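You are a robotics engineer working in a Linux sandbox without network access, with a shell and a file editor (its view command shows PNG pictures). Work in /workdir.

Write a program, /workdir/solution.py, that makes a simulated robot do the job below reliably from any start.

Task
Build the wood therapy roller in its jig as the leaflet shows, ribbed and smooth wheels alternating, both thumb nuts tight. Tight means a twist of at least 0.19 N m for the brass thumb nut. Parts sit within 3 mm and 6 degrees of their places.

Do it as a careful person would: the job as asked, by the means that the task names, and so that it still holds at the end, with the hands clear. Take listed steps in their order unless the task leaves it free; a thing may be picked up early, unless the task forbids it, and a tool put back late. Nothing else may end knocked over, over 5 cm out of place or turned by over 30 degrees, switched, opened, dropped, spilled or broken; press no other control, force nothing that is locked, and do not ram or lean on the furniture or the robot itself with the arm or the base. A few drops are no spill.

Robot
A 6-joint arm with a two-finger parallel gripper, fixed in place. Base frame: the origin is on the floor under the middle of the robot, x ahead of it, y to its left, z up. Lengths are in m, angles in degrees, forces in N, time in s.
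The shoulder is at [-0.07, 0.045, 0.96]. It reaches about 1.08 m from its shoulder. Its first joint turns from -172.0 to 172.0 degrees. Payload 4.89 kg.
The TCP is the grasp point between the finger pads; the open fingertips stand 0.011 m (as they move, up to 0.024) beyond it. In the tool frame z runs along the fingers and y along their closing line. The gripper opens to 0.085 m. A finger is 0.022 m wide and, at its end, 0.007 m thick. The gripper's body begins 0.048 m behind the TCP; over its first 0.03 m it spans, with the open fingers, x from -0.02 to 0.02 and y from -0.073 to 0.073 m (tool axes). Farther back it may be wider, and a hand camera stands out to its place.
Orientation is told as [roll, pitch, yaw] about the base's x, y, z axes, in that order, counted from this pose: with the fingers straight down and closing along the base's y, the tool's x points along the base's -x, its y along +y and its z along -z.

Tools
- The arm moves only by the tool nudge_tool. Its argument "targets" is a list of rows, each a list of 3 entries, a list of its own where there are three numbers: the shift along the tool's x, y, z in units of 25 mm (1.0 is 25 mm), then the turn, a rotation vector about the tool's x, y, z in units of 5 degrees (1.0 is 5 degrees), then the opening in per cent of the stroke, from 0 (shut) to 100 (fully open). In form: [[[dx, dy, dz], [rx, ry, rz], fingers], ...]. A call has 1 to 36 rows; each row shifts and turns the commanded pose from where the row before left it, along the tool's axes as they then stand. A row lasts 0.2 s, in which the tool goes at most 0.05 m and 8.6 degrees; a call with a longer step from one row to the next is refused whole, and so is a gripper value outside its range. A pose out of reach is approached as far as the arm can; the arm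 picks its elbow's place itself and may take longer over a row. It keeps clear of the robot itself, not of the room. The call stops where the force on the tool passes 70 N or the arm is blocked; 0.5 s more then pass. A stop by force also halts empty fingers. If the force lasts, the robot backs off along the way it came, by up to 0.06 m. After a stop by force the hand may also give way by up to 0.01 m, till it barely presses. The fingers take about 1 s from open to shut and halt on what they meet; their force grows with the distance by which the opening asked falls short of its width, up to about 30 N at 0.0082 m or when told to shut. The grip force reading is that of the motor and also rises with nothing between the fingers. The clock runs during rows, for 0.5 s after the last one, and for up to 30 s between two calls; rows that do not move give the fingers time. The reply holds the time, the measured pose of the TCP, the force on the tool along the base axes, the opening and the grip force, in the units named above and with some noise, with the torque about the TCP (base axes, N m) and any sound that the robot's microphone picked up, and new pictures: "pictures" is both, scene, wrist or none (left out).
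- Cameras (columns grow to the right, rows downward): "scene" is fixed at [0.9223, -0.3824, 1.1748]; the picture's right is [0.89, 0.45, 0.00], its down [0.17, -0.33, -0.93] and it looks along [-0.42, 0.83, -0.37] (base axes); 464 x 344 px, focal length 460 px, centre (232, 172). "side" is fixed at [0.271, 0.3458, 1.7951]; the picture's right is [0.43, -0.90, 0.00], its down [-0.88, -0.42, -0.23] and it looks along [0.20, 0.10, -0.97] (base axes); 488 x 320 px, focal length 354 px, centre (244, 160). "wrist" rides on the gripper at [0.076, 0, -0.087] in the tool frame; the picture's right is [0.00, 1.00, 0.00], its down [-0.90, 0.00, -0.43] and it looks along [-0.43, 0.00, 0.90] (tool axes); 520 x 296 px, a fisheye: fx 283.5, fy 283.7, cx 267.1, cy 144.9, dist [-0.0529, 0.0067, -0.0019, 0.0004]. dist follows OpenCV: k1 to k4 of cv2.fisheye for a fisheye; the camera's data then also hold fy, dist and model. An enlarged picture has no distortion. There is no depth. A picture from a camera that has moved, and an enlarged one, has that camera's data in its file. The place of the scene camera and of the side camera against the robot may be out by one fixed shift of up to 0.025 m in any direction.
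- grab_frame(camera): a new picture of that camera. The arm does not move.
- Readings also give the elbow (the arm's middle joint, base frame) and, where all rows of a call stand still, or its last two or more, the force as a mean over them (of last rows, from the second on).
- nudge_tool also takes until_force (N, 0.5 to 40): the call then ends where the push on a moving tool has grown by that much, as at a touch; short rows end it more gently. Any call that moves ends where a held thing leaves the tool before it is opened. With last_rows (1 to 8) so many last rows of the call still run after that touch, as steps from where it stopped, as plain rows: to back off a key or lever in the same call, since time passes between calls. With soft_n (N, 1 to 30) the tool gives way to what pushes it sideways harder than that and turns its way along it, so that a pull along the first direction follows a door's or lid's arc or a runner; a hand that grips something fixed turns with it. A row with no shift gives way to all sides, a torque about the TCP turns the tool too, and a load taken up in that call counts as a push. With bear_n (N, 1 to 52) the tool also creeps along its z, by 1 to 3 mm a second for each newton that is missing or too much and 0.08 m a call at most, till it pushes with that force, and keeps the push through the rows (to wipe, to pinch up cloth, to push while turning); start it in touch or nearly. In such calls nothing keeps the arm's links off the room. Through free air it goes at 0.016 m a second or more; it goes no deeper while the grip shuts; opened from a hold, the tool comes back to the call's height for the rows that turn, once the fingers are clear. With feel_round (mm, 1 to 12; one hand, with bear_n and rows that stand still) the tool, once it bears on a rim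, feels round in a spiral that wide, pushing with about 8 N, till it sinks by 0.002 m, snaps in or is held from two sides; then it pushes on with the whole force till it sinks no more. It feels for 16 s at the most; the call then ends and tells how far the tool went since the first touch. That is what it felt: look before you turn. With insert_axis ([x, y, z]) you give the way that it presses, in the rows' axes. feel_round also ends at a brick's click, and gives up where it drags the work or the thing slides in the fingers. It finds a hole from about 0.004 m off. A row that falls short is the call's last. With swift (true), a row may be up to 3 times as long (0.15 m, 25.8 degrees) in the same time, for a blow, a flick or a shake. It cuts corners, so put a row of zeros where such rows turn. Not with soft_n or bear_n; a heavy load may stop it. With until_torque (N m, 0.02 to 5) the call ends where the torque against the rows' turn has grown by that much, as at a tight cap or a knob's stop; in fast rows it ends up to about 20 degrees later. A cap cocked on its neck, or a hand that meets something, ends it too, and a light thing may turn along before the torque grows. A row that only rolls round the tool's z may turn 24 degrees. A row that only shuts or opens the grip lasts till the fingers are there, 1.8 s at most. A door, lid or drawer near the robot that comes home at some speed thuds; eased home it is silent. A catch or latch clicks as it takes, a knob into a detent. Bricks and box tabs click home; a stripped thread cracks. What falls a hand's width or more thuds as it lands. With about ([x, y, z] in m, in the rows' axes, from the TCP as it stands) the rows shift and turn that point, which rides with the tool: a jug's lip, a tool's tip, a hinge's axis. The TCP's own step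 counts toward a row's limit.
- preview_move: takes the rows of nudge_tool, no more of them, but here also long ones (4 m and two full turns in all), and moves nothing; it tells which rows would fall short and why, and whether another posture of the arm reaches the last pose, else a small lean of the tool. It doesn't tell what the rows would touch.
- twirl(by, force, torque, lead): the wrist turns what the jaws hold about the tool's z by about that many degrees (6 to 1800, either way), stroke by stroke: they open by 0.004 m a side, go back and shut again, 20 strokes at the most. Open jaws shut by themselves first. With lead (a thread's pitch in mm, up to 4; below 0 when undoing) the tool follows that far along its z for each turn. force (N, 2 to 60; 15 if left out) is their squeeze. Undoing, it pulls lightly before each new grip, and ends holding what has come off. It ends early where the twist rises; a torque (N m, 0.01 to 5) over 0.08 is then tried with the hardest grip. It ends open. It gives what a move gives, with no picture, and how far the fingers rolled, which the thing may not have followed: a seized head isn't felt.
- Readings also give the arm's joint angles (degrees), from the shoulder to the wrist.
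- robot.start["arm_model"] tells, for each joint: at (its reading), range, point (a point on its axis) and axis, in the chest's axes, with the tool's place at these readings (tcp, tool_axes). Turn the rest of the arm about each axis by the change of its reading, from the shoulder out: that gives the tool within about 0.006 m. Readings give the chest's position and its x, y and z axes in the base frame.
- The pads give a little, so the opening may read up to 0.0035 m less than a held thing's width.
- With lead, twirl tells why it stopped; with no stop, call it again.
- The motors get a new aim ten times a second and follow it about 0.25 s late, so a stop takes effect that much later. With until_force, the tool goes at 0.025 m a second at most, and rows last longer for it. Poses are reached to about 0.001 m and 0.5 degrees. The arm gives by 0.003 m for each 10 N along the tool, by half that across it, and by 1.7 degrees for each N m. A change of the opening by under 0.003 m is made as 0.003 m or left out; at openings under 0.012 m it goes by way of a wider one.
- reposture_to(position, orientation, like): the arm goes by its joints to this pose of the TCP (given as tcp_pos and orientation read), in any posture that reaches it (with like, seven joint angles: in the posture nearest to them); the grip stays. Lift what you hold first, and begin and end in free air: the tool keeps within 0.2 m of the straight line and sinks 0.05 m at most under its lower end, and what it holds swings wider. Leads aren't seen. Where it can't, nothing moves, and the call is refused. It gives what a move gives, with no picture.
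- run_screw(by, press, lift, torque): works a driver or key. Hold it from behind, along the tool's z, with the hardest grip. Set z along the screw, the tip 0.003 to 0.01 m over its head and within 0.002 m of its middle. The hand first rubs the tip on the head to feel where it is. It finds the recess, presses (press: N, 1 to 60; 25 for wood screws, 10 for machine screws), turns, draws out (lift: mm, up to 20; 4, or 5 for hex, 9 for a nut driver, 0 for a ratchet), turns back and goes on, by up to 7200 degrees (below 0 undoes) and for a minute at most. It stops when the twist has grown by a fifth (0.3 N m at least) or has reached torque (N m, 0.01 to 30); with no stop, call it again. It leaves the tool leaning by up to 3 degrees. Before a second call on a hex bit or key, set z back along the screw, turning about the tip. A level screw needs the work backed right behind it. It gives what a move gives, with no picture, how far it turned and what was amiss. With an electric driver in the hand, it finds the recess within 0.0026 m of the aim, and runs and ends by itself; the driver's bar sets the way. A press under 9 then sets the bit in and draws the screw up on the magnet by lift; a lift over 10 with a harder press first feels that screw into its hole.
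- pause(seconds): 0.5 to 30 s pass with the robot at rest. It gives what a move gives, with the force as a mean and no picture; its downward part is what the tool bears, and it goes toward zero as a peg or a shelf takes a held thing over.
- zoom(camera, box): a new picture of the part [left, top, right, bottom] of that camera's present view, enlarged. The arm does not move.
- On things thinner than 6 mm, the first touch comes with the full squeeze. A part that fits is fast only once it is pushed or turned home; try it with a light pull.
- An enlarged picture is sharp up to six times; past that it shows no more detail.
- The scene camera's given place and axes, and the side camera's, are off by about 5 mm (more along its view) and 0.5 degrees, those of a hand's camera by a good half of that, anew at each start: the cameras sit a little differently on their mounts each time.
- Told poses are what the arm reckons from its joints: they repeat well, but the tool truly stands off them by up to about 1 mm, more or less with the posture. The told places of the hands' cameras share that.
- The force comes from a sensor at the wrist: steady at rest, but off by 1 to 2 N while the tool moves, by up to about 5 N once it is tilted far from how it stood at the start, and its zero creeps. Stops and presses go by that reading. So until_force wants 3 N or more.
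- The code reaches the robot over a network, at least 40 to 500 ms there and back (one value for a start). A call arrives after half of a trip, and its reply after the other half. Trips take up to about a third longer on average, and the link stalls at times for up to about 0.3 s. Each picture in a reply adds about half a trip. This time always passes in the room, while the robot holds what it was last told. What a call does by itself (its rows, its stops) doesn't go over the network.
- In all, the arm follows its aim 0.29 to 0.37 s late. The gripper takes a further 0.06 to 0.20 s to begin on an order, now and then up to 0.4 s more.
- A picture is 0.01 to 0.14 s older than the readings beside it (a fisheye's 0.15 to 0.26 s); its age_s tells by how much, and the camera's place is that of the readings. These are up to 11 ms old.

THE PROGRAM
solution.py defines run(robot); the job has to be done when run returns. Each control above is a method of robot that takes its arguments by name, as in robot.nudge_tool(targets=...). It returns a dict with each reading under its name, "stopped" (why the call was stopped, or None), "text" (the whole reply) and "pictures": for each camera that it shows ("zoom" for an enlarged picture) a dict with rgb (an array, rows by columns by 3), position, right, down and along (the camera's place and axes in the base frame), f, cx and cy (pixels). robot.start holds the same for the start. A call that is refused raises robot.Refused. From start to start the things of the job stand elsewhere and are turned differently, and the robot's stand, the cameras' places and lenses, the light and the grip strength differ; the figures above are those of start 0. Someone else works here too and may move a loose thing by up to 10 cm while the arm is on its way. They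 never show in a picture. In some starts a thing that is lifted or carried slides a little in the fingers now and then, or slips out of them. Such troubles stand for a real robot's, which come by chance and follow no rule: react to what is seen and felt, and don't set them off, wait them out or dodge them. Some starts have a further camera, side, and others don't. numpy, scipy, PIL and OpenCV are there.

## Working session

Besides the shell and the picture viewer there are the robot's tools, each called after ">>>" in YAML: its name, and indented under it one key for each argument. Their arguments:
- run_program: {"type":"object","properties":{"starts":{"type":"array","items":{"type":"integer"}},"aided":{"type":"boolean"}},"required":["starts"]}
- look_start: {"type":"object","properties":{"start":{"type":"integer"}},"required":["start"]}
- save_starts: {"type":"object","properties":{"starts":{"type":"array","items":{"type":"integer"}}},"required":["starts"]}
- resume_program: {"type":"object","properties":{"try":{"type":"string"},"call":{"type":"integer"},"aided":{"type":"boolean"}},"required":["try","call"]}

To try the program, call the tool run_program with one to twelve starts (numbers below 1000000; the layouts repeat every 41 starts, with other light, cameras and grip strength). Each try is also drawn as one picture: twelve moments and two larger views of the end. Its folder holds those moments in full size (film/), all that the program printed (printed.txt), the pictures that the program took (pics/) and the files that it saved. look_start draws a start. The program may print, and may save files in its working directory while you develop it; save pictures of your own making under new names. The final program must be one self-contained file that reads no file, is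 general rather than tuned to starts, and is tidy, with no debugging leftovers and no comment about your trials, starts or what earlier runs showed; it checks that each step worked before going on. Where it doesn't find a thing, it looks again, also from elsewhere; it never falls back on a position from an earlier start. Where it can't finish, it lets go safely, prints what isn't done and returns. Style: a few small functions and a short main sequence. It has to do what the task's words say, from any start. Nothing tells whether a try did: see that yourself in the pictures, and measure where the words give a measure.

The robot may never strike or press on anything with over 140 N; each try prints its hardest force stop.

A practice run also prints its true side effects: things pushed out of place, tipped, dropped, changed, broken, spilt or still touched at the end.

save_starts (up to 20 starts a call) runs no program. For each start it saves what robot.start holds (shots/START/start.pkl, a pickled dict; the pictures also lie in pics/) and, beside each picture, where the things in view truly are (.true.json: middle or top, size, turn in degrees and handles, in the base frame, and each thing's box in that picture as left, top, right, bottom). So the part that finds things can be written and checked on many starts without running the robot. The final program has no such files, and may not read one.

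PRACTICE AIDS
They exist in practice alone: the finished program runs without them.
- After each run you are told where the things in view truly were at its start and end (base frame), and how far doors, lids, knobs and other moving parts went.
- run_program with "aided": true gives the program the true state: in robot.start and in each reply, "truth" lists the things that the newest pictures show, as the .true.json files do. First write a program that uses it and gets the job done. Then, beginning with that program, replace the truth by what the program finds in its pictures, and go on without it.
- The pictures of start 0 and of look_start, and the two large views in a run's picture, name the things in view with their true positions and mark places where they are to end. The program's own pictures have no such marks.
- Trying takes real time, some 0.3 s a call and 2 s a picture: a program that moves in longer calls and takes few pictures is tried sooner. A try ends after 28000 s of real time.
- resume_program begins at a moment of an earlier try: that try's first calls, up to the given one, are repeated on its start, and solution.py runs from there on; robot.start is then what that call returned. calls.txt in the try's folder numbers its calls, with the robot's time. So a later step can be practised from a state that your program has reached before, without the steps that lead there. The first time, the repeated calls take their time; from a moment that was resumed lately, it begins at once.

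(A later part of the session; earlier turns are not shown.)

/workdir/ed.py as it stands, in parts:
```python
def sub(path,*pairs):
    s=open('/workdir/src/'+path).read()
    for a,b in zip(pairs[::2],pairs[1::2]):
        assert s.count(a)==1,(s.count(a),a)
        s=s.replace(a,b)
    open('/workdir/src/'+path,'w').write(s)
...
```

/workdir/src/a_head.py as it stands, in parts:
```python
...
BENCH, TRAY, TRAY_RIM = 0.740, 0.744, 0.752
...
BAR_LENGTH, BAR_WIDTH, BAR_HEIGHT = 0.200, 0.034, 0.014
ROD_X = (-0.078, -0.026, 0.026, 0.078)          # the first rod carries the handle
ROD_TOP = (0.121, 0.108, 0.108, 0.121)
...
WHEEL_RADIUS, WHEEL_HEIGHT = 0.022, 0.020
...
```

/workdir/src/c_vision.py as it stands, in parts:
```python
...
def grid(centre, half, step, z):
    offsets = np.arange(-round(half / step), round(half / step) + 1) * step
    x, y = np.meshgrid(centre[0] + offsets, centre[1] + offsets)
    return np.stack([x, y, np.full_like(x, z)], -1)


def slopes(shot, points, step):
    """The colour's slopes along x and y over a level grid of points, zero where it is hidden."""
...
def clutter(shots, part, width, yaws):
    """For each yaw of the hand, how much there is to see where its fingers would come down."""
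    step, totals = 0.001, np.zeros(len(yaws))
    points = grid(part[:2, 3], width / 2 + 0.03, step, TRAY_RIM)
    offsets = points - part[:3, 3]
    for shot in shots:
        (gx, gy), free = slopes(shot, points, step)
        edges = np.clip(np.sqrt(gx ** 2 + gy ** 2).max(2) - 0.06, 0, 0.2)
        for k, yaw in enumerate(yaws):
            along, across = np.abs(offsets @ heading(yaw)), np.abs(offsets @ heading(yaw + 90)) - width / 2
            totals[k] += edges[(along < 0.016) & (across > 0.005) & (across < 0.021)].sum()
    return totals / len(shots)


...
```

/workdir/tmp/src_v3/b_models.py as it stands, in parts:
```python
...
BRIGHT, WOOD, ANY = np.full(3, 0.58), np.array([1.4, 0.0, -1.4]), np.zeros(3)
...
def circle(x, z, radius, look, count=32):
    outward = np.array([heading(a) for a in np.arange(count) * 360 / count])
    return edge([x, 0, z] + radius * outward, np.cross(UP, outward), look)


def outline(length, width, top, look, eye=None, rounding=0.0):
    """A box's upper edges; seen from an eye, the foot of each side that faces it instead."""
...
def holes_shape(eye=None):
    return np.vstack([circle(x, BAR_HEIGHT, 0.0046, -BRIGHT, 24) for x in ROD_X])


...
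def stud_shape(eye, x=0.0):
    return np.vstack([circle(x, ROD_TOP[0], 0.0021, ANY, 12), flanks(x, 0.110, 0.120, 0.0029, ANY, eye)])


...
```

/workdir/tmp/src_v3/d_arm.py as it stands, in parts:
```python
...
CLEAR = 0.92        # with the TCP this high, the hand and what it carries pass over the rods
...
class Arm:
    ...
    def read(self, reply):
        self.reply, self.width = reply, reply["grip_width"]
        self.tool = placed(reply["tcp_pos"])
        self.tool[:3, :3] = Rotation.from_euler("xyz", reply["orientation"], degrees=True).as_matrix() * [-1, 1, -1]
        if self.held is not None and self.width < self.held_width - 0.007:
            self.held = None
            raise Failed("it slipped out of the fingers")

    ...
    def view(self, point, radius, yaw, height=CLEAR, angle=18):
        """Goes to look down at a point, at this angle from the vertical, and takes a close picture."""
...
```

```bash
cd /workdir && cat src/e_job.py
```

```text
# ---------------------------------------------------------------- finding parts

@dataclass(frozen=True)
class Kind:
    name: str
    coarse: object      # its shape for a search from afar
    shape: object       # its shape from close by
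    middle: float       # the height that a close picture of it is aimed at
    radius: float       # how much such a picture has to show
    width: float        # between the fingers
    hold: float         # where the pads press, above its underside
    beyond: float       # how far the fingertips reach past that
    round: bool = True


FRAME = Kind("frame", wooden_base_shape, frame_shape, 0.04, 0.125, 0.060, 0.092, 0.014, round=False)
BAR = Kind("side bar", bar_shape, bar_shape, BAR_HEIGHT, 0.125, BAR_WIDTH, 0.007, 0.0045, round=False)
RIBBED = Kind("ribbed wheel", wheel_shape, bore_shape, WHEEL_HEIGHT, 0.06, 0.0432, 0.010, 0.006)
SMOOTH = Kind("smooth wheel", wheel_shape, smooth_shape, WHEEL_HEIGHT, 0.06, 0.0428, 0.010, 0.006)
NUT = Kind("thumb nut", nut_shape, nut_shape, NUT_HEIGHT, 0.05, 0.0255, 0.0075, 0.005)

AREA = (0.65, 0.45), 0.5        # the middle and half the side of the square that is searched
FLAT = 0.05, 0.05               # the spread in tilt of a part that lies on its underside


class Cell:
    """The arm and what is known about the bench."""

    def __init__(self, robot):
        self.arm = Arm(robot)
        self.views, self.stock, self.surveys = [], {}, 0
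        self.jig = self.frame = None
        self.wooden = 0.0       # the warmth of colour that tells wood from a tray in this light
        self.origin = None      # where the part that was taken last lay
        self.spots = []         # places within easy reach that parts have been taken from
        self.blocked = []       # where the camera was each time the hand could not come down


def survey(cell, thorough=False):
    """Takes new pictures of the whole bench, each time from somewhat different places."""
    arm = cell.arm
    shift = (0, 8, -8)[cell.surveys % 3]
    stations = sorted([(60, 0.54), (48, 0.70), (30, 0.54), (18, 0.68)], reverse=arm.azimuth(arm.tool) > 40)
    cell.views, cell.stock, cell.surveys = [], {}, cell.surveys + 1
    for azimuth, distance in stations:
        arm.travel(hand(arm.pivot + distance * heading(azimuth + shift) + 1.08 * UP, azimuth + shift), STROKE)
        cell.views.append(arm.snap())
    if thorough and cell.frame is not None:     # the roller hides much, so look round it as well
        cell.views += [arm.view(carry(cell.jig, [0, 0, 0]), 0.2, arm.azimuth(cell.jig) + turn, 1.0, 12)
                       for turn in (-110, 110)]
        for shot in cell.views:
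            shot.hide(cell.frame, (-0.1, 0.1), (-0.02, 0.02), (0, 0.11))


def over_jig(cell, point, margin=0.0):
    x, y, _ = carry(inv(cell.jig), point)
    return abs(x) < 0.11 + margin and abs(y) < 0.025 + margin


def rim_colours(jig, shot):
    rim = carry(jig, [[x, y, JIG_RIM] for x in np.linspace(-0.1, 0.1, 21) for y in (-0.027, 0.027)])
    return shot.colour_at(rim)[shot.sees(rim)]


def ways_round(kind, pose):
    return [pose, pose @ placed(0, 180)] if kind is FRAME else [pose]


def tilts(pose):
    """The spread in tilt of a part: next to none where it lies flat, more where it leans on something."""
    return FLAT if tilt_of(pose) < 0.5 else (2, 2)


def long_parts(views, kind, doubt):
    """Scored poses of the frame or the bar: flat on its tray or, with doubt, anywhere and leaning."""
    scans, rolls, spread, reach = [(kind.coarse, TRAY)], [0], (4, 4, 2, *FLAT, 2), 0.005
    if doubt:
        scans = product((kind.coarse, base_shape), (BENCH, TRAY_RIM + 0.004 * doubt))
        rolls, spread, reach = np.radians([0, 8, -8, 16, -16]), (10, 10, 10, 5, 8, 3), 0.012
    found = []
    for shape, floor in scans:
        for _, seed in scan(views, shape, floor, *AREA, 0.002, range(0, 180, 2), 8, 0.015):
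            guesses = [changed(way, [0, 0, 0, roll, 0, 0]) for way in ways_round(kind, seed) for roll in rolls]
            pose, _ = best_fit(views, kind.shape, guesses, spread, reach)
            found.append(fit(views, kind.shape, pose, spread, 0.004)[::-1])
    return sorted(found, key=lambda item: -item[0])


def candidates(cell, kind, doubt):
    """Where the survey shows this kind of part, the best place first; with doubt, less clear ones too."""
    views = cell.views
    if kind.round:
        step = 0.001 if kind is NUT else 0.0015
        found = scan(views, kind.coarse, TRAY - 0.001, *AREA, step, count=16, apart=0.018)
    else:
        found = long_parts(views, kind, doubt)
    least = (0.6 if kind.coarse is wheel_shape else 0.5) - 0.05 * doubt
    poses = [pose for score, pose in found if score > least and cell.arm.distance(pose) < 1.1
             and (kind is FRAME or not over_jig(cell, pose[:3, 3]))]
    if kind.coarse is not wheel_shape:
        return poses[:2 + 2 * doubt]
    poses = [pose for pose in poses if doubt > 1 or (paleness(views, pose) > 4.92) == (kind is RIBBED)]
    return poses if doubt else sorted(poses, key=cell.arm.distance)


def match(kind, shot, guess):
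    """The part's pose in a close picture, near a guess; None if it is not there."""
    if kind.round:
        found = scan([shot], kind.shape, guess[2, 3], guess[:2, 3], 0.036, 0.0008 if kind is SMOOTH else 0.0004)
        pose, quality = best_fit([shot], kind.shape, [guess, *(p for _, p in found)], (2, 2, 2, *FLAT, 0.01), 0.002)
    else:
        pose, quality = best_fit([shot], kind.shape, ways_round(kind, guess), (4, 4, 2, *tilts(guess), 2), 0.005)
    return pose if quality > (0.6 if kind is NUT else 0.5) else None


def inspect(cell, kind, guess):
    """Looks closely from above; gives the part's pose and the picture, or None if it is not there."""
    arm = cell.arm
    height, angle = (CLEAR, 12) if kind.round else (CLEAR + 0.04, 22)
    shot = arm.view(carry(guess, kind.middle * UP), kind.radius, grip_yaws(cell, kind, guess)[0], height, angle)
    pose = match(kind, shot, guess)
    if pose is None or kind.coarse is wheel_shape and (ribbing([shot], pose) > 0.05) != (kind is RIBBED):
        return None
    if kind.round:      # the colour of the ground round it tells its height
        ground = shot.colour_at(ring(pose, kind.middle / 2, kind.width / 2 + 0.008))
        pose[2, 3] = BENCH if np.median(warmth(ground)) > cell.wooden else TRAY
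        pose, _ = fit([shot], kind.shape, pose, (3, 3, 0.1, *FLAT, 0.01))
    return pose, shot


def locate(cell, kind):
    for doubt in (0, 0, 1, 1, 2):
        if kind not in cell.stock:
            cell.stock[kind] = candidates(cell, kind, doubt)
        while cell.stock[kind]:
            found = inspect(cell, kind, cell.stock[kind][0])
            if found:
                return found
            cell.stock[kind].pop(0)
        survey(cell, thorough=True)
    raise Hopeless(f"no {kind.name} is to be seen")


def find_jig(cell):
    """Finds the jig; the first time, the camera's mounting and colours are calibrated on it too."""
    arm = cell.arm
    for _ in range(3):
        survey(cell)
        for _, guess in scan(cell.views, jig_shape, BENCH, *AREA, 0.002, range(0, 180, 2), 2):
            middle, ahead = carry(guess, JIG_RIM * UP), arm.azimuth(guess)
            shots = [arm.view(middle, 0.13, ahead + turn, height) for turn, height in ((-90, CLEAR), (0, 0.96), (90, CLEAR))]
            mounting = np.zeros(6) if cell.jig is None else None
            pose, quality = fit(cell.views + shots, jig_shape, guess, (5, 5, 0.01, 0.01, 0.01, 3), 0.008, mounting)
            if quality > 0.45:
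                if cell.jig is None:
                    arm.mounting = mounting
                    cell.wooden = np.median(warmth(np.vstack([rim_colours(pose, shot) for shot in shots]))) + 0.135
                cell.jig = pose
                return
    raise Hopeless("the jig is not to be seen")


def jig_in_place(cell, shot):
    return fit([shot], jig_shape, cell.jig, (0.7, 0.7, 0.3, *FLAT, 0.3), 0.0015)[1] > 0.22


def frame_views(cell, turns=(-60, 60)):
    yaw = nearest(yaw_of(cell.jig), cell.arm.azimuth(cell.jig), 180)
    return [cell.arm.view(carry(cell.jig, 0.105 * UP), 0.11, yaw + turn, 0.98) for turn in turns]


def measure_frame(cell):
    """Measures the frame from both sides, and checks that it stands in the jig.

    The first time, its handle tells which way round it stands; later only the rods' tips show.
    """
    shape, guesses = uprights_shape, ways_round(FRAME, raised(cell.jig, JIG_FLOOR))
    if cell.frame is not None:
        shape, guesses = tips_shape, [max(guesses, key=lambda guess: guess[:3, 0] @ cell.frame[:3, 0])]
    pose, quality = best_fit(frame_views(cell), shape, guesses, (2, 2, 2, 1, 1, 1), 0.003)
    if quality < 0.4 or abs(pose[2, 3] - BENCH - JIG_FLOOR) > 0.003 or tilt_of(pose) > 2:
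        raise Failed("the frame does not stand in the jig")
    cell.frame = placed([*carry(pose, 0.11 * UP)[:2], pose[2, 3]], yaw_of(pose))


# ---------------------------------------------------------------- taking and placing parts

def grip_yaws(cell, kind, pose):
    """The yaws at which the hand can take the part, the easiest first."""
    ahead = cell.arm.azimuth(pose)
    if not kind.round:
        return [nearest(yaw_of(pose) + 90 * (kind is FRAME), ahead, 180)]
    return sorted(ahead + np.arange(-170, 161, 10),
                  key=lambda yaw: (hindered(cell, gripping(kind, pose, yaw)), abs(yaw - ahead)))


def hindered(cell, tool):
    """Whether the gripper's body or its camera would meet the frame, or something met before."""
    body = carry(tool, [[0, 0.06, -0.05], [0, -0.06, -0.05], cell.arm.eye[:3, 3]])
    return (any(over_jig(cell, point, 0.015) for point in body)
            or any(norm(place - body[2, :2]) < 0.04 for place in cell.blocked))


def gripping(kind, pose, yaw, lean=0):
    """The pose of the tool at which its pads hold the part."""
    shift = [-0.011 * np.sin(np.radians(lean)), 0, kind.beyond - finger_length(kind.width)]
    return pose @ changed(hand(kind.hold * UP, yaw - yaw_of(pose), lean), [*shift, 0, 0, 0])


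def over_rim(kind, pose):
    """How much higher the hand has to take a part for its fingertips to pass over a tray's rim."""
    return max(TRAY_RIM + 0.001 - (pose[2, 3] + kind.hold - kind.beyond), 0)


def plan_grasp(cell, kind, pose, shot):
    """The yaw with most room for the hand, and the most upright pose of the tool that reaches."""
    arm = cell.arm
    yaws = np.array(grip_yaws(cell, kind, pose))
    costs = astride = np.zeros(len(yaws))
    if kind.round:
        astride = off_ground([shot], pose, yaws, kind.width / 2 + np.array([0.005, 0.016]), TRAY_RIM, cell.wooden)
        costs = (clutter([shot], pose, kind.width, yaws) + 60 * astride
                 + np.abs(yaws - arm.azimuth(pose)) * (0.01 if arm.distance(pose) < 0.9 else 0.1)
                 + [100 * hindered(cell, gripping(kind, pose, yaw)) for yaw in yaws])
        if pose[2, 3] < TRAY - 0.002:       # on the bench, the leaflet's stand may be in the way
            costs += 30 * sum(off_ground(cell.views, pose, yaws, (0.04, 0.08), z, cell.wooden) for z in (0.78, 0.82))
    for k in np.argsort(costs):
        for lean in range(0, 43, 6):
            tool = raised(gripping(kind, pose, yaws[k], lean), over_rim(kind, pose) * (astride[k] > 0.1))
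            if arm.reaches(raised(tool, 0.05)):
                return yaws[k], tool
    raise Failed(f"the {kind.name} is out of reach")


def come_down(cell, goal, yaw):
    arm = cell.arm
    if not arm.ease(goal) and arm.tool[2, 3] > goal[2, 3] + 0.003:
        cell.blocked.append((hand(goal[:3, 3], yaw) @ arm.eye)[:2, 3])
        raise Failed("the hand met something beside a part")


def grasp(cell, kind, pose, shot, yaw, tool):
    """Takes a part that has just been inspected, and lifts it a little."""
    arm, turn = cell.arm, 0.01 if kind.round else 1
    axis = pose[:3, 2]
    arm.travel(arm.above(placed(0.05 * axis) @ tool), kind.width + 0.014)
    come_down(cell, placed(0.05 * axis) @ tool, yaw)
    closer = arm.zoom(carry(pose, kind.middle * UP), kind.radius)
    seen = match(kind, closer, pose)
    if seen is None or norm(seen[:3, 3] - pose[:3, 3]) > 0.006:
        raise Failed(f"the {kind.name} has been moved")
    seen, _ = fit([shot, closer], kind.shape, pose, (3, 3, 0.1 if kind.round else 3, *tilts(pose), turn))
    tool = seen @ inv(pose) @ tool
    come_down(cell, placed(0.015 * axis) @ tool, yaw)
    come_down(cell, tool, yaw)
    arm.grip(0)
    if 0.0018 < arm.width - kind.width < 0.008:     # a tray's rim is between the fingers too
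        arm.grip(kind.width + 0.014)
        arm.ease(raised(tool, over_rim(kind, pose)))
        arm.grip(0)
    if not -0.005 < arm.width - kind.width < 0.0018:
        raise Failed(f"the fingers missed the {kind.name}")
    cell.origin = placed(seen[:3, 3], yaw) if kind.round else seen
    arm.held, arm.held_width = inv(arm.tool) @ cell.origin, arm.width
    arm.held[1, 3] = 0
    measure_held(arm, kind, (1, 1, 0.2, *FLAT, turn))
    arm.move(raised(arm.tool, 0.03), step=0.015)


def measure_held(arm, kind, spread, slides=(0,)):
    """Measures how the part sits in the fingers, and tells how far along them it has slid."""
    shot = arm.zoom(carry(arm.tool @ arm.held, kind.middle * UP), 0.04 if kind.round else kind.radius)
    known = shot.tool @ arm.held
    pose, _ = best_fit([shot], kind.shape, [raised(known, slide) for slide in slides], spread, 0.003)
    arm.held = inv(shot.tool) @ pose
    return abs(pose[2, 3] - known[2, 3])


def release(arm):
    arm.grip(arm.held_width + 0.013)
    arm.move(raised(arm.tool, 0.025), arm.above(raised(arm.tool, 0.025)))


def set_down(arm, pose):
    arm.travel(raised(pose, 0.03) @ inv(arm.held))
    arm.ease(raised(pose, -0.006) @ inv(arm.held))
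    release(arm)


def fetch(cell, kind):
    """Takes a part. A round one that only a leaning hand reaches is brought nearer and taken again."""
    arm = cell.arm
    for _ in range(3):
        pose, shot = locate(cell, kind)
        yaw, tool = plan_grasp(cell, kind, pose, shot)
        if not kind.round or tool[2, 2] < -0.999:
            grasp(cell, kind, pose, shot, yaw, tool)
            if arm.distance(pose) < 0.87 and abs(pose[2, 3] - TRAY) < 0.002:
                cell.spots.append(placed(cell.origin[:3, 3], arm.azimuth(pose)))
            return
        survey(cell)
        spot = min(cell.spots, key=lambda spot: clutter(cell.views, spot, 0.03, (0, 60, 120)).sum()
                   + 10 * norm(spot[:3, 3] - pose[:3, 3]))
        cell.stock[kind] = [spot, pose]
        grasp(cell, kind, pose, shot, yaw, tool)
        set_down(arm, spot)
    raise Failed(f"the {kind.name} cannot be brought within reach")


def facing_out(arm, target):
    """The target, turned end for end if the hand comes to it more easily that way."""
    tool = target @ inv(arm.held)
    return target if abs(nearest(yaw_of(tool) + 180 - arm.azimuth(tool), 0)) <= 90 else target @ placed(0, 180)


def lower(cell, kind, target, entry, step=0.002):
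    """Lowers the held part into its place, which it meets at the height entry above it.

    Where it lands on an edge, it is lifted and tried a step to the side.
    """
    arm = cell.arm
    target = facing_out(arm, target)

    def aim(height, aside=0):
        return arm.leaning(target @ placed(aside + height * UP) @ inv(arm.held))

    arm.travel(aim(entry + 0.02))
    if kind is not BAR and not jig_in_place(cell, arm.snap()):      # the bar hides the jig
        raise Failed("the jig has been moved")
    spread = (0.05, 1, 5, *FLAT, 0.01) if kind.round else (4, 4, 6, 2, 2, 2)
    for aside in [0, 0, *(step * heading(yaw) for yaw in (90, 270, 0, 180, 45, 225, 135, 315))]:
        if measure_held(arm, kind, spread, (0, -0.004, 0.004)) > (0.0024 if kind is NUT else 0.006):
            raise Failed(f"the {kind.name} has slid in the fingers")
        for _ in range(3):
            arm.ease(aim(entry + 0.004, aside))
            if norm((carry(inv(target), (arm.tool @ arm.held)[:3, 3]) - aside)[:2]) < min(step / 2, 0.0006):
                break
        arm.ease(aim(-0.003, aside), 6)
        if (arm.tool @ arm.held)[2, 3] < target[2, 3] + max(0.003, entry - 0.024):
            return
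        arm.move(raised(arm.tool, 0.004))
    raise Failed(f"the {kind.name} does not go into its place")


def bring(cell, kind, *place):
    """Fetches a part and lowers it. One that slips out over the jig may well fall into its place."""
    fetch(cell, kind)
    try:
        lower(cell, kind, *place)
    except Failed:
        if cell.arm.held is not None or not over_jig(cell, cell.arm.tool[:3, 3]):
            raise
    cell.stock[kind].pop(0)


# ---------------------------------------------------------------- the steps

def seat_frame(cell):
    bring(cell, FRAME, raised(cell.jig, JIG_FLOOR), JIG_RIM - JIG_FLOOR, 0.001)
    release(cell.arm)
    measure_frame(cell)


def wheel_on_top(cell, shot, kind, seat):
    """Whether the top of a stack is a wheel of this kind's shade, judged against the jig's white rim."""
    shade = paleness([shot], seat) - np.percentile(rim_colours(cell.jig, shot).mean(-1), 70)
    covered = (warmth(shot.colour_at(ring(seat, 0.019, 0.017))) > cell.wooden).mean()
    return shade > -0.9 and covered > 0.88 if kind is RIBBED else shade < -0.65


def thread_wheel(cell, layer, rod):
    arm, kind = cell.arm, RIBBED if (layer + rod) % 2 else SMOOTH
    height = BAR_HEIGHT + layer * WHEEL_HEIGHT
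    lowest = max(height, ROD_TOP[rod] - 0.062)      # any lower, and the rod would meet the gripper's body
    bring(cell, kind, cell.frame @ placed([ROD_X[rod], 0, lowest]), ROD_TOP[rod] - lowest)
    release(arm)
    shot = arm.zoom(carry(cell.frame, 0.1 * UP), 0.11)
    frame, quality = fit([shot], tips_shape, cell.frame, (1, 1, 0.1, *FLAT, 0.4), 0.0015)
    cell.frame = frame if quality > 0.4 else cell.frame
    seat = cell.frame @ placed([ROD_X[rod], 0, height])
    if not (wheel_on_top(cell, shot, kind, seat) or any(wheel_on_top(cell, s, kind, seat) for s in frame_views(cell))):
        raise Failed(f"the {kind.name} is not on its rod")


def lay_bar(cell):
    seat = raised(cell.frame, HANDLE_TOP)
    bring(cell, BAR, seat, ROD_TOP[0] - HANDLE_TOP)
    release(cell.arm)
    bar, quality = fit(frame_views(cell), bar_shape, seat, (2, 2, 3, 1, 1, 1), 0.004)
    if quality < 0.3 or bar[2, 3] > seat[2, 3] + 0.003:
        raise Failed("the side bar does not lie on the rods")


def run_down(arm, stud):
    """Turns the nut that sits on the stud until it is tight on the side bar."""
    seat, tight = raised(stud, HANDLE_TOP + BAR_HEIGHT), False
    arm.held = None
    for _ in range(9):
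        shot = arm.zoom(carry(seat, NUT_HEIGHT * UP), 0.04)
        guesses = [raised(seat, height) for height in (0, 0.004, 0.008)]
        nut, quality = best_fit([shot], nut_shape, guesses, (0.3, 0.5, 3, *FLAT, 0.01), 0.002)
        if quality < 0.45:
            raise Failed("the thumb nut is not on its stud")
        if tight and nut[2, 3] < seat[2, 3] + 0.0035:
            return
        arm.read(arm.robot.twirl(by=1800, force=15, torque=0.3, lead=1.0))
        tight = "rose to the torque" in arm.reply["text"]
    raise Hopeless("a thumb nut does not get tight")


def fit_nut(cell, rod):
    arm = cell.arm
    stud = cell.frame @ placed([ROD_X[rod], 0, 0])
    shots = [arm.view(carry(stud, ROD_TOP[rod] * UP), 0.03, arm.azimuth(stud) + turn) for turn in (70, -70)]
    stud, quality = fit(shots, stud_shape, stud, (2, 2, 0.5, *FLAT, 0.01), 0.002)
    if quality < 0.4:
        raise Failed("a stud is not where it was")
    start = raised(stud, ROD_TOP[rod] - 0.006)
    bring(cell, NUT, start, 0.006, 0.0008)
    if arm.held is None:
        arm.grip(NUT.width + 0.014)
        arm.ease(arm.leaning(gripping(NUT, start, yaw_of(arm.tool) + 180)))
    run_down(arm, stud)
    release(arm)


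def let_go(cell):
    """Puts what is held back where it lay, and draws the hand up."""
    arm = cell.arm
    if arm.held is not None:
        set_down(arm, cell.origin)
    else:
        arm.grip(max(arm.opening, arm.width + 0.013))
        arm.move(arm.above(arm.tool))


def recover(cell):
    """Frees the hand, and looks again where everything is."""
    let_go(cell)
    if jig_in_place(cell, cell.arm.view(carry(cell.jig, JIG_RIM * UP), 0.13, cell.arm.azimuth(cell.jig), 0.96)):
        survey(cell)
    else:
        find_jig(cell)
    if cell.frame is not None:
        measure_frame(cell)


def attempt(cell, step, *arguments):
    for tried in range(7):
        try:
            if tried:
                recover(cell)
            return step(cell, *arguments)
        except Failed as trouble:
            reason = trouble
    raise Hopeless(reason)


def run(robot):
    cell = Cell(robot)
    steps = [("the frame in the jig", seat_frame),
             *((f"wheel {layer + 1} on rod {rod}", thread_wheel, layer, rod) for layer in range(4) for rod in (1, 2, 3)),
             ("the side bar", lay_bar), ("the first thumb nut", fit_nut, 0), ("the second thumb nut", fit_nut, 3)]
    try:
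        find_jig(cell)
        while steps:
            attempt(cell, *steps[0][1:])
            steps.pop(0)
    except Exception as trouble:        # whatever it is, the hand has to let go safely
        print(f"Stopped, because {trouble}. Not done: {', '.join(step[0] for step in steps)}.")
        with suppress(Failed, robot.Refused):
            let_go(cell)
    with suppress(Failed, robot.Refused):
        cell.arm.move(cell.arm.outward(raised(cell.arm.tool, 0.12), -0.1))
```

```bash
cd /workdir && cp -r src tmp/src_v4 && cat src/*.py | awk 'length>120 {print FILENAME": "NR": "length": "$0}'; cat ed.py; cat devhook.py; grep -n "WHEEL_RADIUS\|NUT_RADIUS\|holes_shape\|slopes(" src/*
```

```text
-: 147: 128:     return np.vstack([*(stud_shape(eye, x) for x in ROD_X[::3]), *(circle(x, ROD_TOP[1], 0.0028, ANY, 12) for x in ROD_X[1:3])])
-: 701: 125:             shots = [arm.view(middle, 0.13, ahead + turn, height) for turn, height in ((-90, CLEAR), (0, 0.96), (90, CLEAR))]
-: 1012: 121:              *((f"wheel {layer + 1} on rod {rod}", thread_wheel, layer, rod) for layer in range(4) for rod in (1, 2, 3)),
def sub(path,*pairs):
    s=open('/workdir/src/'+path).read()
    for a,b in zip(pairs[::2],pairs[1::2]):
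        assert s.count(a)==1,(s.count(a),a)
        s=s.replace(a,b)
    open('/workdir/src/'+path,'w').write(s)
def between(path,a,b,new):
    s=open('/workdir/src/'+path).read(); i=s.index(a); j=s.index(b,i)
    open('/workdir/src/'+path,'w').write(s[:i]+new+s[j:])


# ================= development hooks
import pickle, time, traceback, inspect as _inspect
np.set_printoptions(precision=2,suppress=True,linewidth=200)
_L=open('log.txt','w'); _FITS=[]; _T={'n':0,'truth':[]}
def log(*a): print(*a,file=_L,flush=True)
def _p(p): return '[%.1f %.1f %.1f y%.1f t%.1f]'%(*(p[:3,3]*1e3),yaw_of(p),tilt_of(p))
class _Robot:
    def __init__(s,r): s._r=r; s.start=r.start; s.Refused=r.Refused
    def __getattr__(s,name):
        def f(**k):
            t0=time.time(); r=getattr(s._r,name)(**k); _T['n']+=1; _T[name]=_T.get(name,0)+time.time()-t0; _T['#'+name]=_T.get('#'+name,0)+1
            if r.get('truth') and r.get('pictures'): _T['truth']=r['truth']
            for p in (r.get('pictures') or {}).values(): p['n']=_T['n']
            if name=='nudge_tool':
                log('    #%d t%.0f rows%d g%.0f %s -> %s %s w%.1f F%s %s'%(_T['n'],r['clock'],len(k['targets']),k['targets'][-1][2],' '.join(f'{a}={b}' for a,b in k.items() if a!='targets'),(np.array(r['tcp_pos'])*1e3).round(1),r['orientation'],r['grip_width']*1e3,r['force'],(r['stopped'] or '')[:150]),*[l for l in r['text'].split('\n') if any(w in l for w in('sound','heard','short','felt','feel'))])
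            elif name in('twirl','pause'): log('    #%d'%_T['n'],name,k,' | '.join(l for l in r['text'].split('\n') if not l.startswith(('chest','elbow','joint'))))
            return r
        return f
def _near(p):
    if not _T['truth']: return ''
    t=min(_T['truth'],key=lambda t:norm(np.array(t['centre'][:2])-p[:2,3])+abs(t['foot_top_z'][0]-p[2,3]))
    return 'true %s d=%s dz=%.1f yaw%.0f tilt%.0f'%(t['name'],((p[:2,3]-t['centre'][:2])*1e3).round(1),(p[2,3]-t['foot_top_z'][0])*1e3,t['yaw'],t['tilt'])
_fit=fit
def fit(shots,shape,pose,spread,reach=0.003,mounting=None):
    p,q=_fit(shots,shape,pose,spread,reach,mounting)
    who=_inspect.stack(0)[1].function
    who=[f.function for f in _inspect.stack(0)[1:7] if f.function[0]!='<' and f.function!='best_fit'][0]
    if who not in('candidates',):
        d=inv(pose)@p
        log('  fit',who,shape.__name__,[s.lens['n'] for s in shots],_p(p),'q%.2f'%q,'step',(d[:3,3]*1e3).round(1),_near(p),*([] if mounting is None else [mounting[:3]*1e3,np.degrees(mounting[3:])]))
        _FITS.append(dict(who=who,shape=shape.__name__,n=[s.lens['n'] for s in shots],prior=pose,spread=spread,reach=reach,pose=p,q=q,truth=_T['truth']))
    return p,q
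_SHOTS={}
_init=Shot.__init__
def _shot(s,picture,mounting,tool,width):
    _init(s,picture,mounting,tool,width); _SHOTS[picture['n']]=dict({k:v for k,v in picture.items() if k!='rgb'},tool=tool,width=width,mounting=mounting.copy())
Shot.__init__=_shot
def _wrap(name,show=None):
    f=globals().get(name)
    if f is None: return
    def g(*a,**k):
        if not show: log(name,*[getattr(x,'name',x) for x in a if isinstance(x,(int,Kind))])
        try: r=f(*a,**k)
        except (Failed,Hopeless) as e: log('!! FAILED in',name,':',e); raise
        if show: log('  ',name,show(r))
        return r
    globals()[name]=g
for _n in 'survey find_jig seat_frame thread_wheel lay_bar fit_nut set_down recover'.split(): _wrap(_n)
_wrap('ribbing',lambda r:'%.3f'%r); _wrap('wheel_on_top',lambda r:r)
_wrap('candidates',lambda r:[(round(p[0,3]*1e3),round(p[1,3]*1e3)) for p in r])
_pal=paleness
def paleness(shots,w):
    r=_pal(shots,w)
    if len(shots)==1: log('   paleness %.2f'%r)
    return r
_run=run
def run(robot):
    t=time.time()
    try: _run(_Robot(robot))
    except Exception: log(traceback.format_exc()); print(traceback.format_exc()[-600:])
    log({k:round(v) for k,v in _T.items() if k!='truth'},'cpu',time.process_time(),'real',time.time()-t)
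    pickle.dump((_SHOTS,_FITS),open('meta.pkl','wb'))
src/a_head.py:25:WHEEL_RADIUS, WHEEL_HEIGHT = 0.022, 0.020
src/a_head.py:26:NUT_RADIUS, NUT_HEIGHT = 0.013, 0.015
src/b_models.py:48:def holes_shape(eye=None):
src/b_models.py:53:    return np.vstack([outline(BAR_LENGTH, BAR_WIDTH, BAR_HEIGHT, ANY, eye), holes_shape()])
src/c_vision.py:70:def slopes(shot, points, step):
src/c_vision.py:89:        (gx, gy), free = slopes(shot, points, step)
src/c_vision.py:219:        (gx, gy), free = slopes(shot, points, step)
```

```bash
cd /workdir && ls; ls runs | tail -30; ls shots | head -50
```

```text
__pycache__
build.sh
dev.py
devhook.py
ed.py
explib.py
fit.py
lg.sh
m1.py
mont.py
pics
rep.py
runs
shots
slide.py
solution.py
src
start0
t1.py
t10.py
t11.py
t12.py
t13.py
t14.py
t15.py
t16.py
t17.py
t18.py
t19.py
t2.py
t20.py
t21.py
t22.py
t23.py
t24.py
t25.py
t26.py
t27.py
t28.py
t29.py
t3.py
t4.py
t5.py
t6.py
t7.py
t8.py
t9.py
tmp
vis.py
x1.py
x2.py
x3.py
x4.py
x5.py
x6.py
x7.py
x8.py
x9.py
019_start9
020_start1
020_start12
020_start13
020_start14
020_start17
020_start2
020_start3
020_start4
020_start5
020_start6
020_start7
020_start8
021_start13
021_start14
021_start16
021_start2
021_start3
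021_start4
021_start5
021_start6
021_start7
021_start8
022_start4
022_start5
022_start6
022_start8
023_start4
023_start5
023_start7
0
1
10
11
12
13
14
15
16
17
18
19
2
3
4
5
6
7
8
9
```

```bash
cd /workdir && python - <<'E'
from ed import *
sub('a_head.py','''WHEEL_RADIUS, WHEEL_HEIGHT = 0.022, 0.020
NUT_RADIUS, NUT_HEIGHT = 0.013, 0.015
''','''WHEEL_HEIGHT, NUT_HEIGHT = 0.020, 0.015
''')
sub('b_models.py','''    return np.vstack([*(stud_shape(eye, x) for x in ROD_X[::3]), *(circle(x, ROD_TOP[1], 0.0028, ANY, 12) for x in ROD_X[1:3])])
''','''    studs = [stud_shape(eye, x) for x in ROD_X[::3]]
    return np.vstack([*studs, *(circle(x, ROD_TOP[1], 0.0028, ANY, 12) for x in ROD_X[1:3])])
''','''def holes_shape(eye=None):
    return np.vstack([circle(x, BAR_HEIGHT, 0.0046, -BRIGHT, 24) for x in ROD_X])


''','','''    return np.vstack([outline(BAR_LENGTH, BAR_WIDTH, BAR_HEIGHT, ANY, eye), holes_shape()])
''','''    holes = [circle(x, BAR_HEIGHT, 0.0046, -BRIGHT, 24) for x in ROD_X]
    return np.vstack([outline(BAR_LENGTH, BAR_WIDTH, BAR_HEIGHT, ANY, eye), *holes])
''')
sub('c_vision.py','def slopes(shot, points, step):','def slopes(shot, points):','''        (gx, gy), free = slopes(shot, points, step)
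        power''','''        (gx, gy), free = slopes(shot, points)
        power''','''        (gx, gy), free = slopes(shot, points, step)
        edges''','''        (gx, gy), _ = slopes(shot, points)
        edges''','''    step, totals = 0.001, np.zeros(len(yaws))
    points = grid(part[:2, 3], width / 2 + 0.03, step, TRAY_RIM)
''','''    totals = np.zeros(len(yaws))
    points = grid(part[:2, 3], width / 2 + 0.03, 0.001, TRAY_RIM)
''')
sub('e_job.py','''            shots = [arm.view(middle, 0.13, ahead + turn, height) for turn, height in ((-90, CLEAR), (0, 0.96), (90, CLEAR))]
''','''            shots = [arm.view(middle, 0.13, ahead + turn, CLEAR if turn else 0.96) for turn in (-90, 0, 90)]
''','''             *((f"wheel {layer + 1} on rod {rod}", thread_wheel, layer, rod) for layer in range(4) for rod in (1, 2, 3)),
''','''             *((f"wheel {layer + 1} on rod {rod}", thread_wheel, layer, rod)
               for layer in range(4) for rod in (1, 2, 3)),
''')
E
cat src/*.py | awk 'length>120' ; python - <<'E'
import ast,glob,re
s=''.join(open(f).read() for f in sorted(glob.glob('/workdir/src/*.py')))
t=ast.parse(s)
names=set()
for n in ast.walk(t):
    if isinstance(n,(ast.FunctionDef,ast.ClassDef)): names.add(n.name)
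for n in t.body:
    if isinstance(n,ast.Assign):
        for x in ast.walk(n.targets[0]):
            if isinstance(x,ast.Name): names.add(x.id)
    if isinstance(n,(ast.Import,ast.ImportFrom)):
        for a in n.names: names.add(a.asname or a.name)
for n in sorted(names):
    if len(re.findall(r'\b'+n+r'\b',s))<2: print('unused',n)
for f in ast.walk(t):
    if isinstance(f,ast.FunctionDef):
        used={x.id for x in ast.walk(f) if isinstance(x,ast.Name) and isinstance(x.ctx,ast.Load)}
        st={x.id for x in ast.walk(f) if isinstance(x,ast.Name) and isinstance(x.ctx,ast.Store)}|{a.arg for a in f.args.args}
        u=st-used-{'_','self','eye'}
        if u: print(f.name,u)
E
./build.sh
```

```text
unused run
1086 solution.py
```

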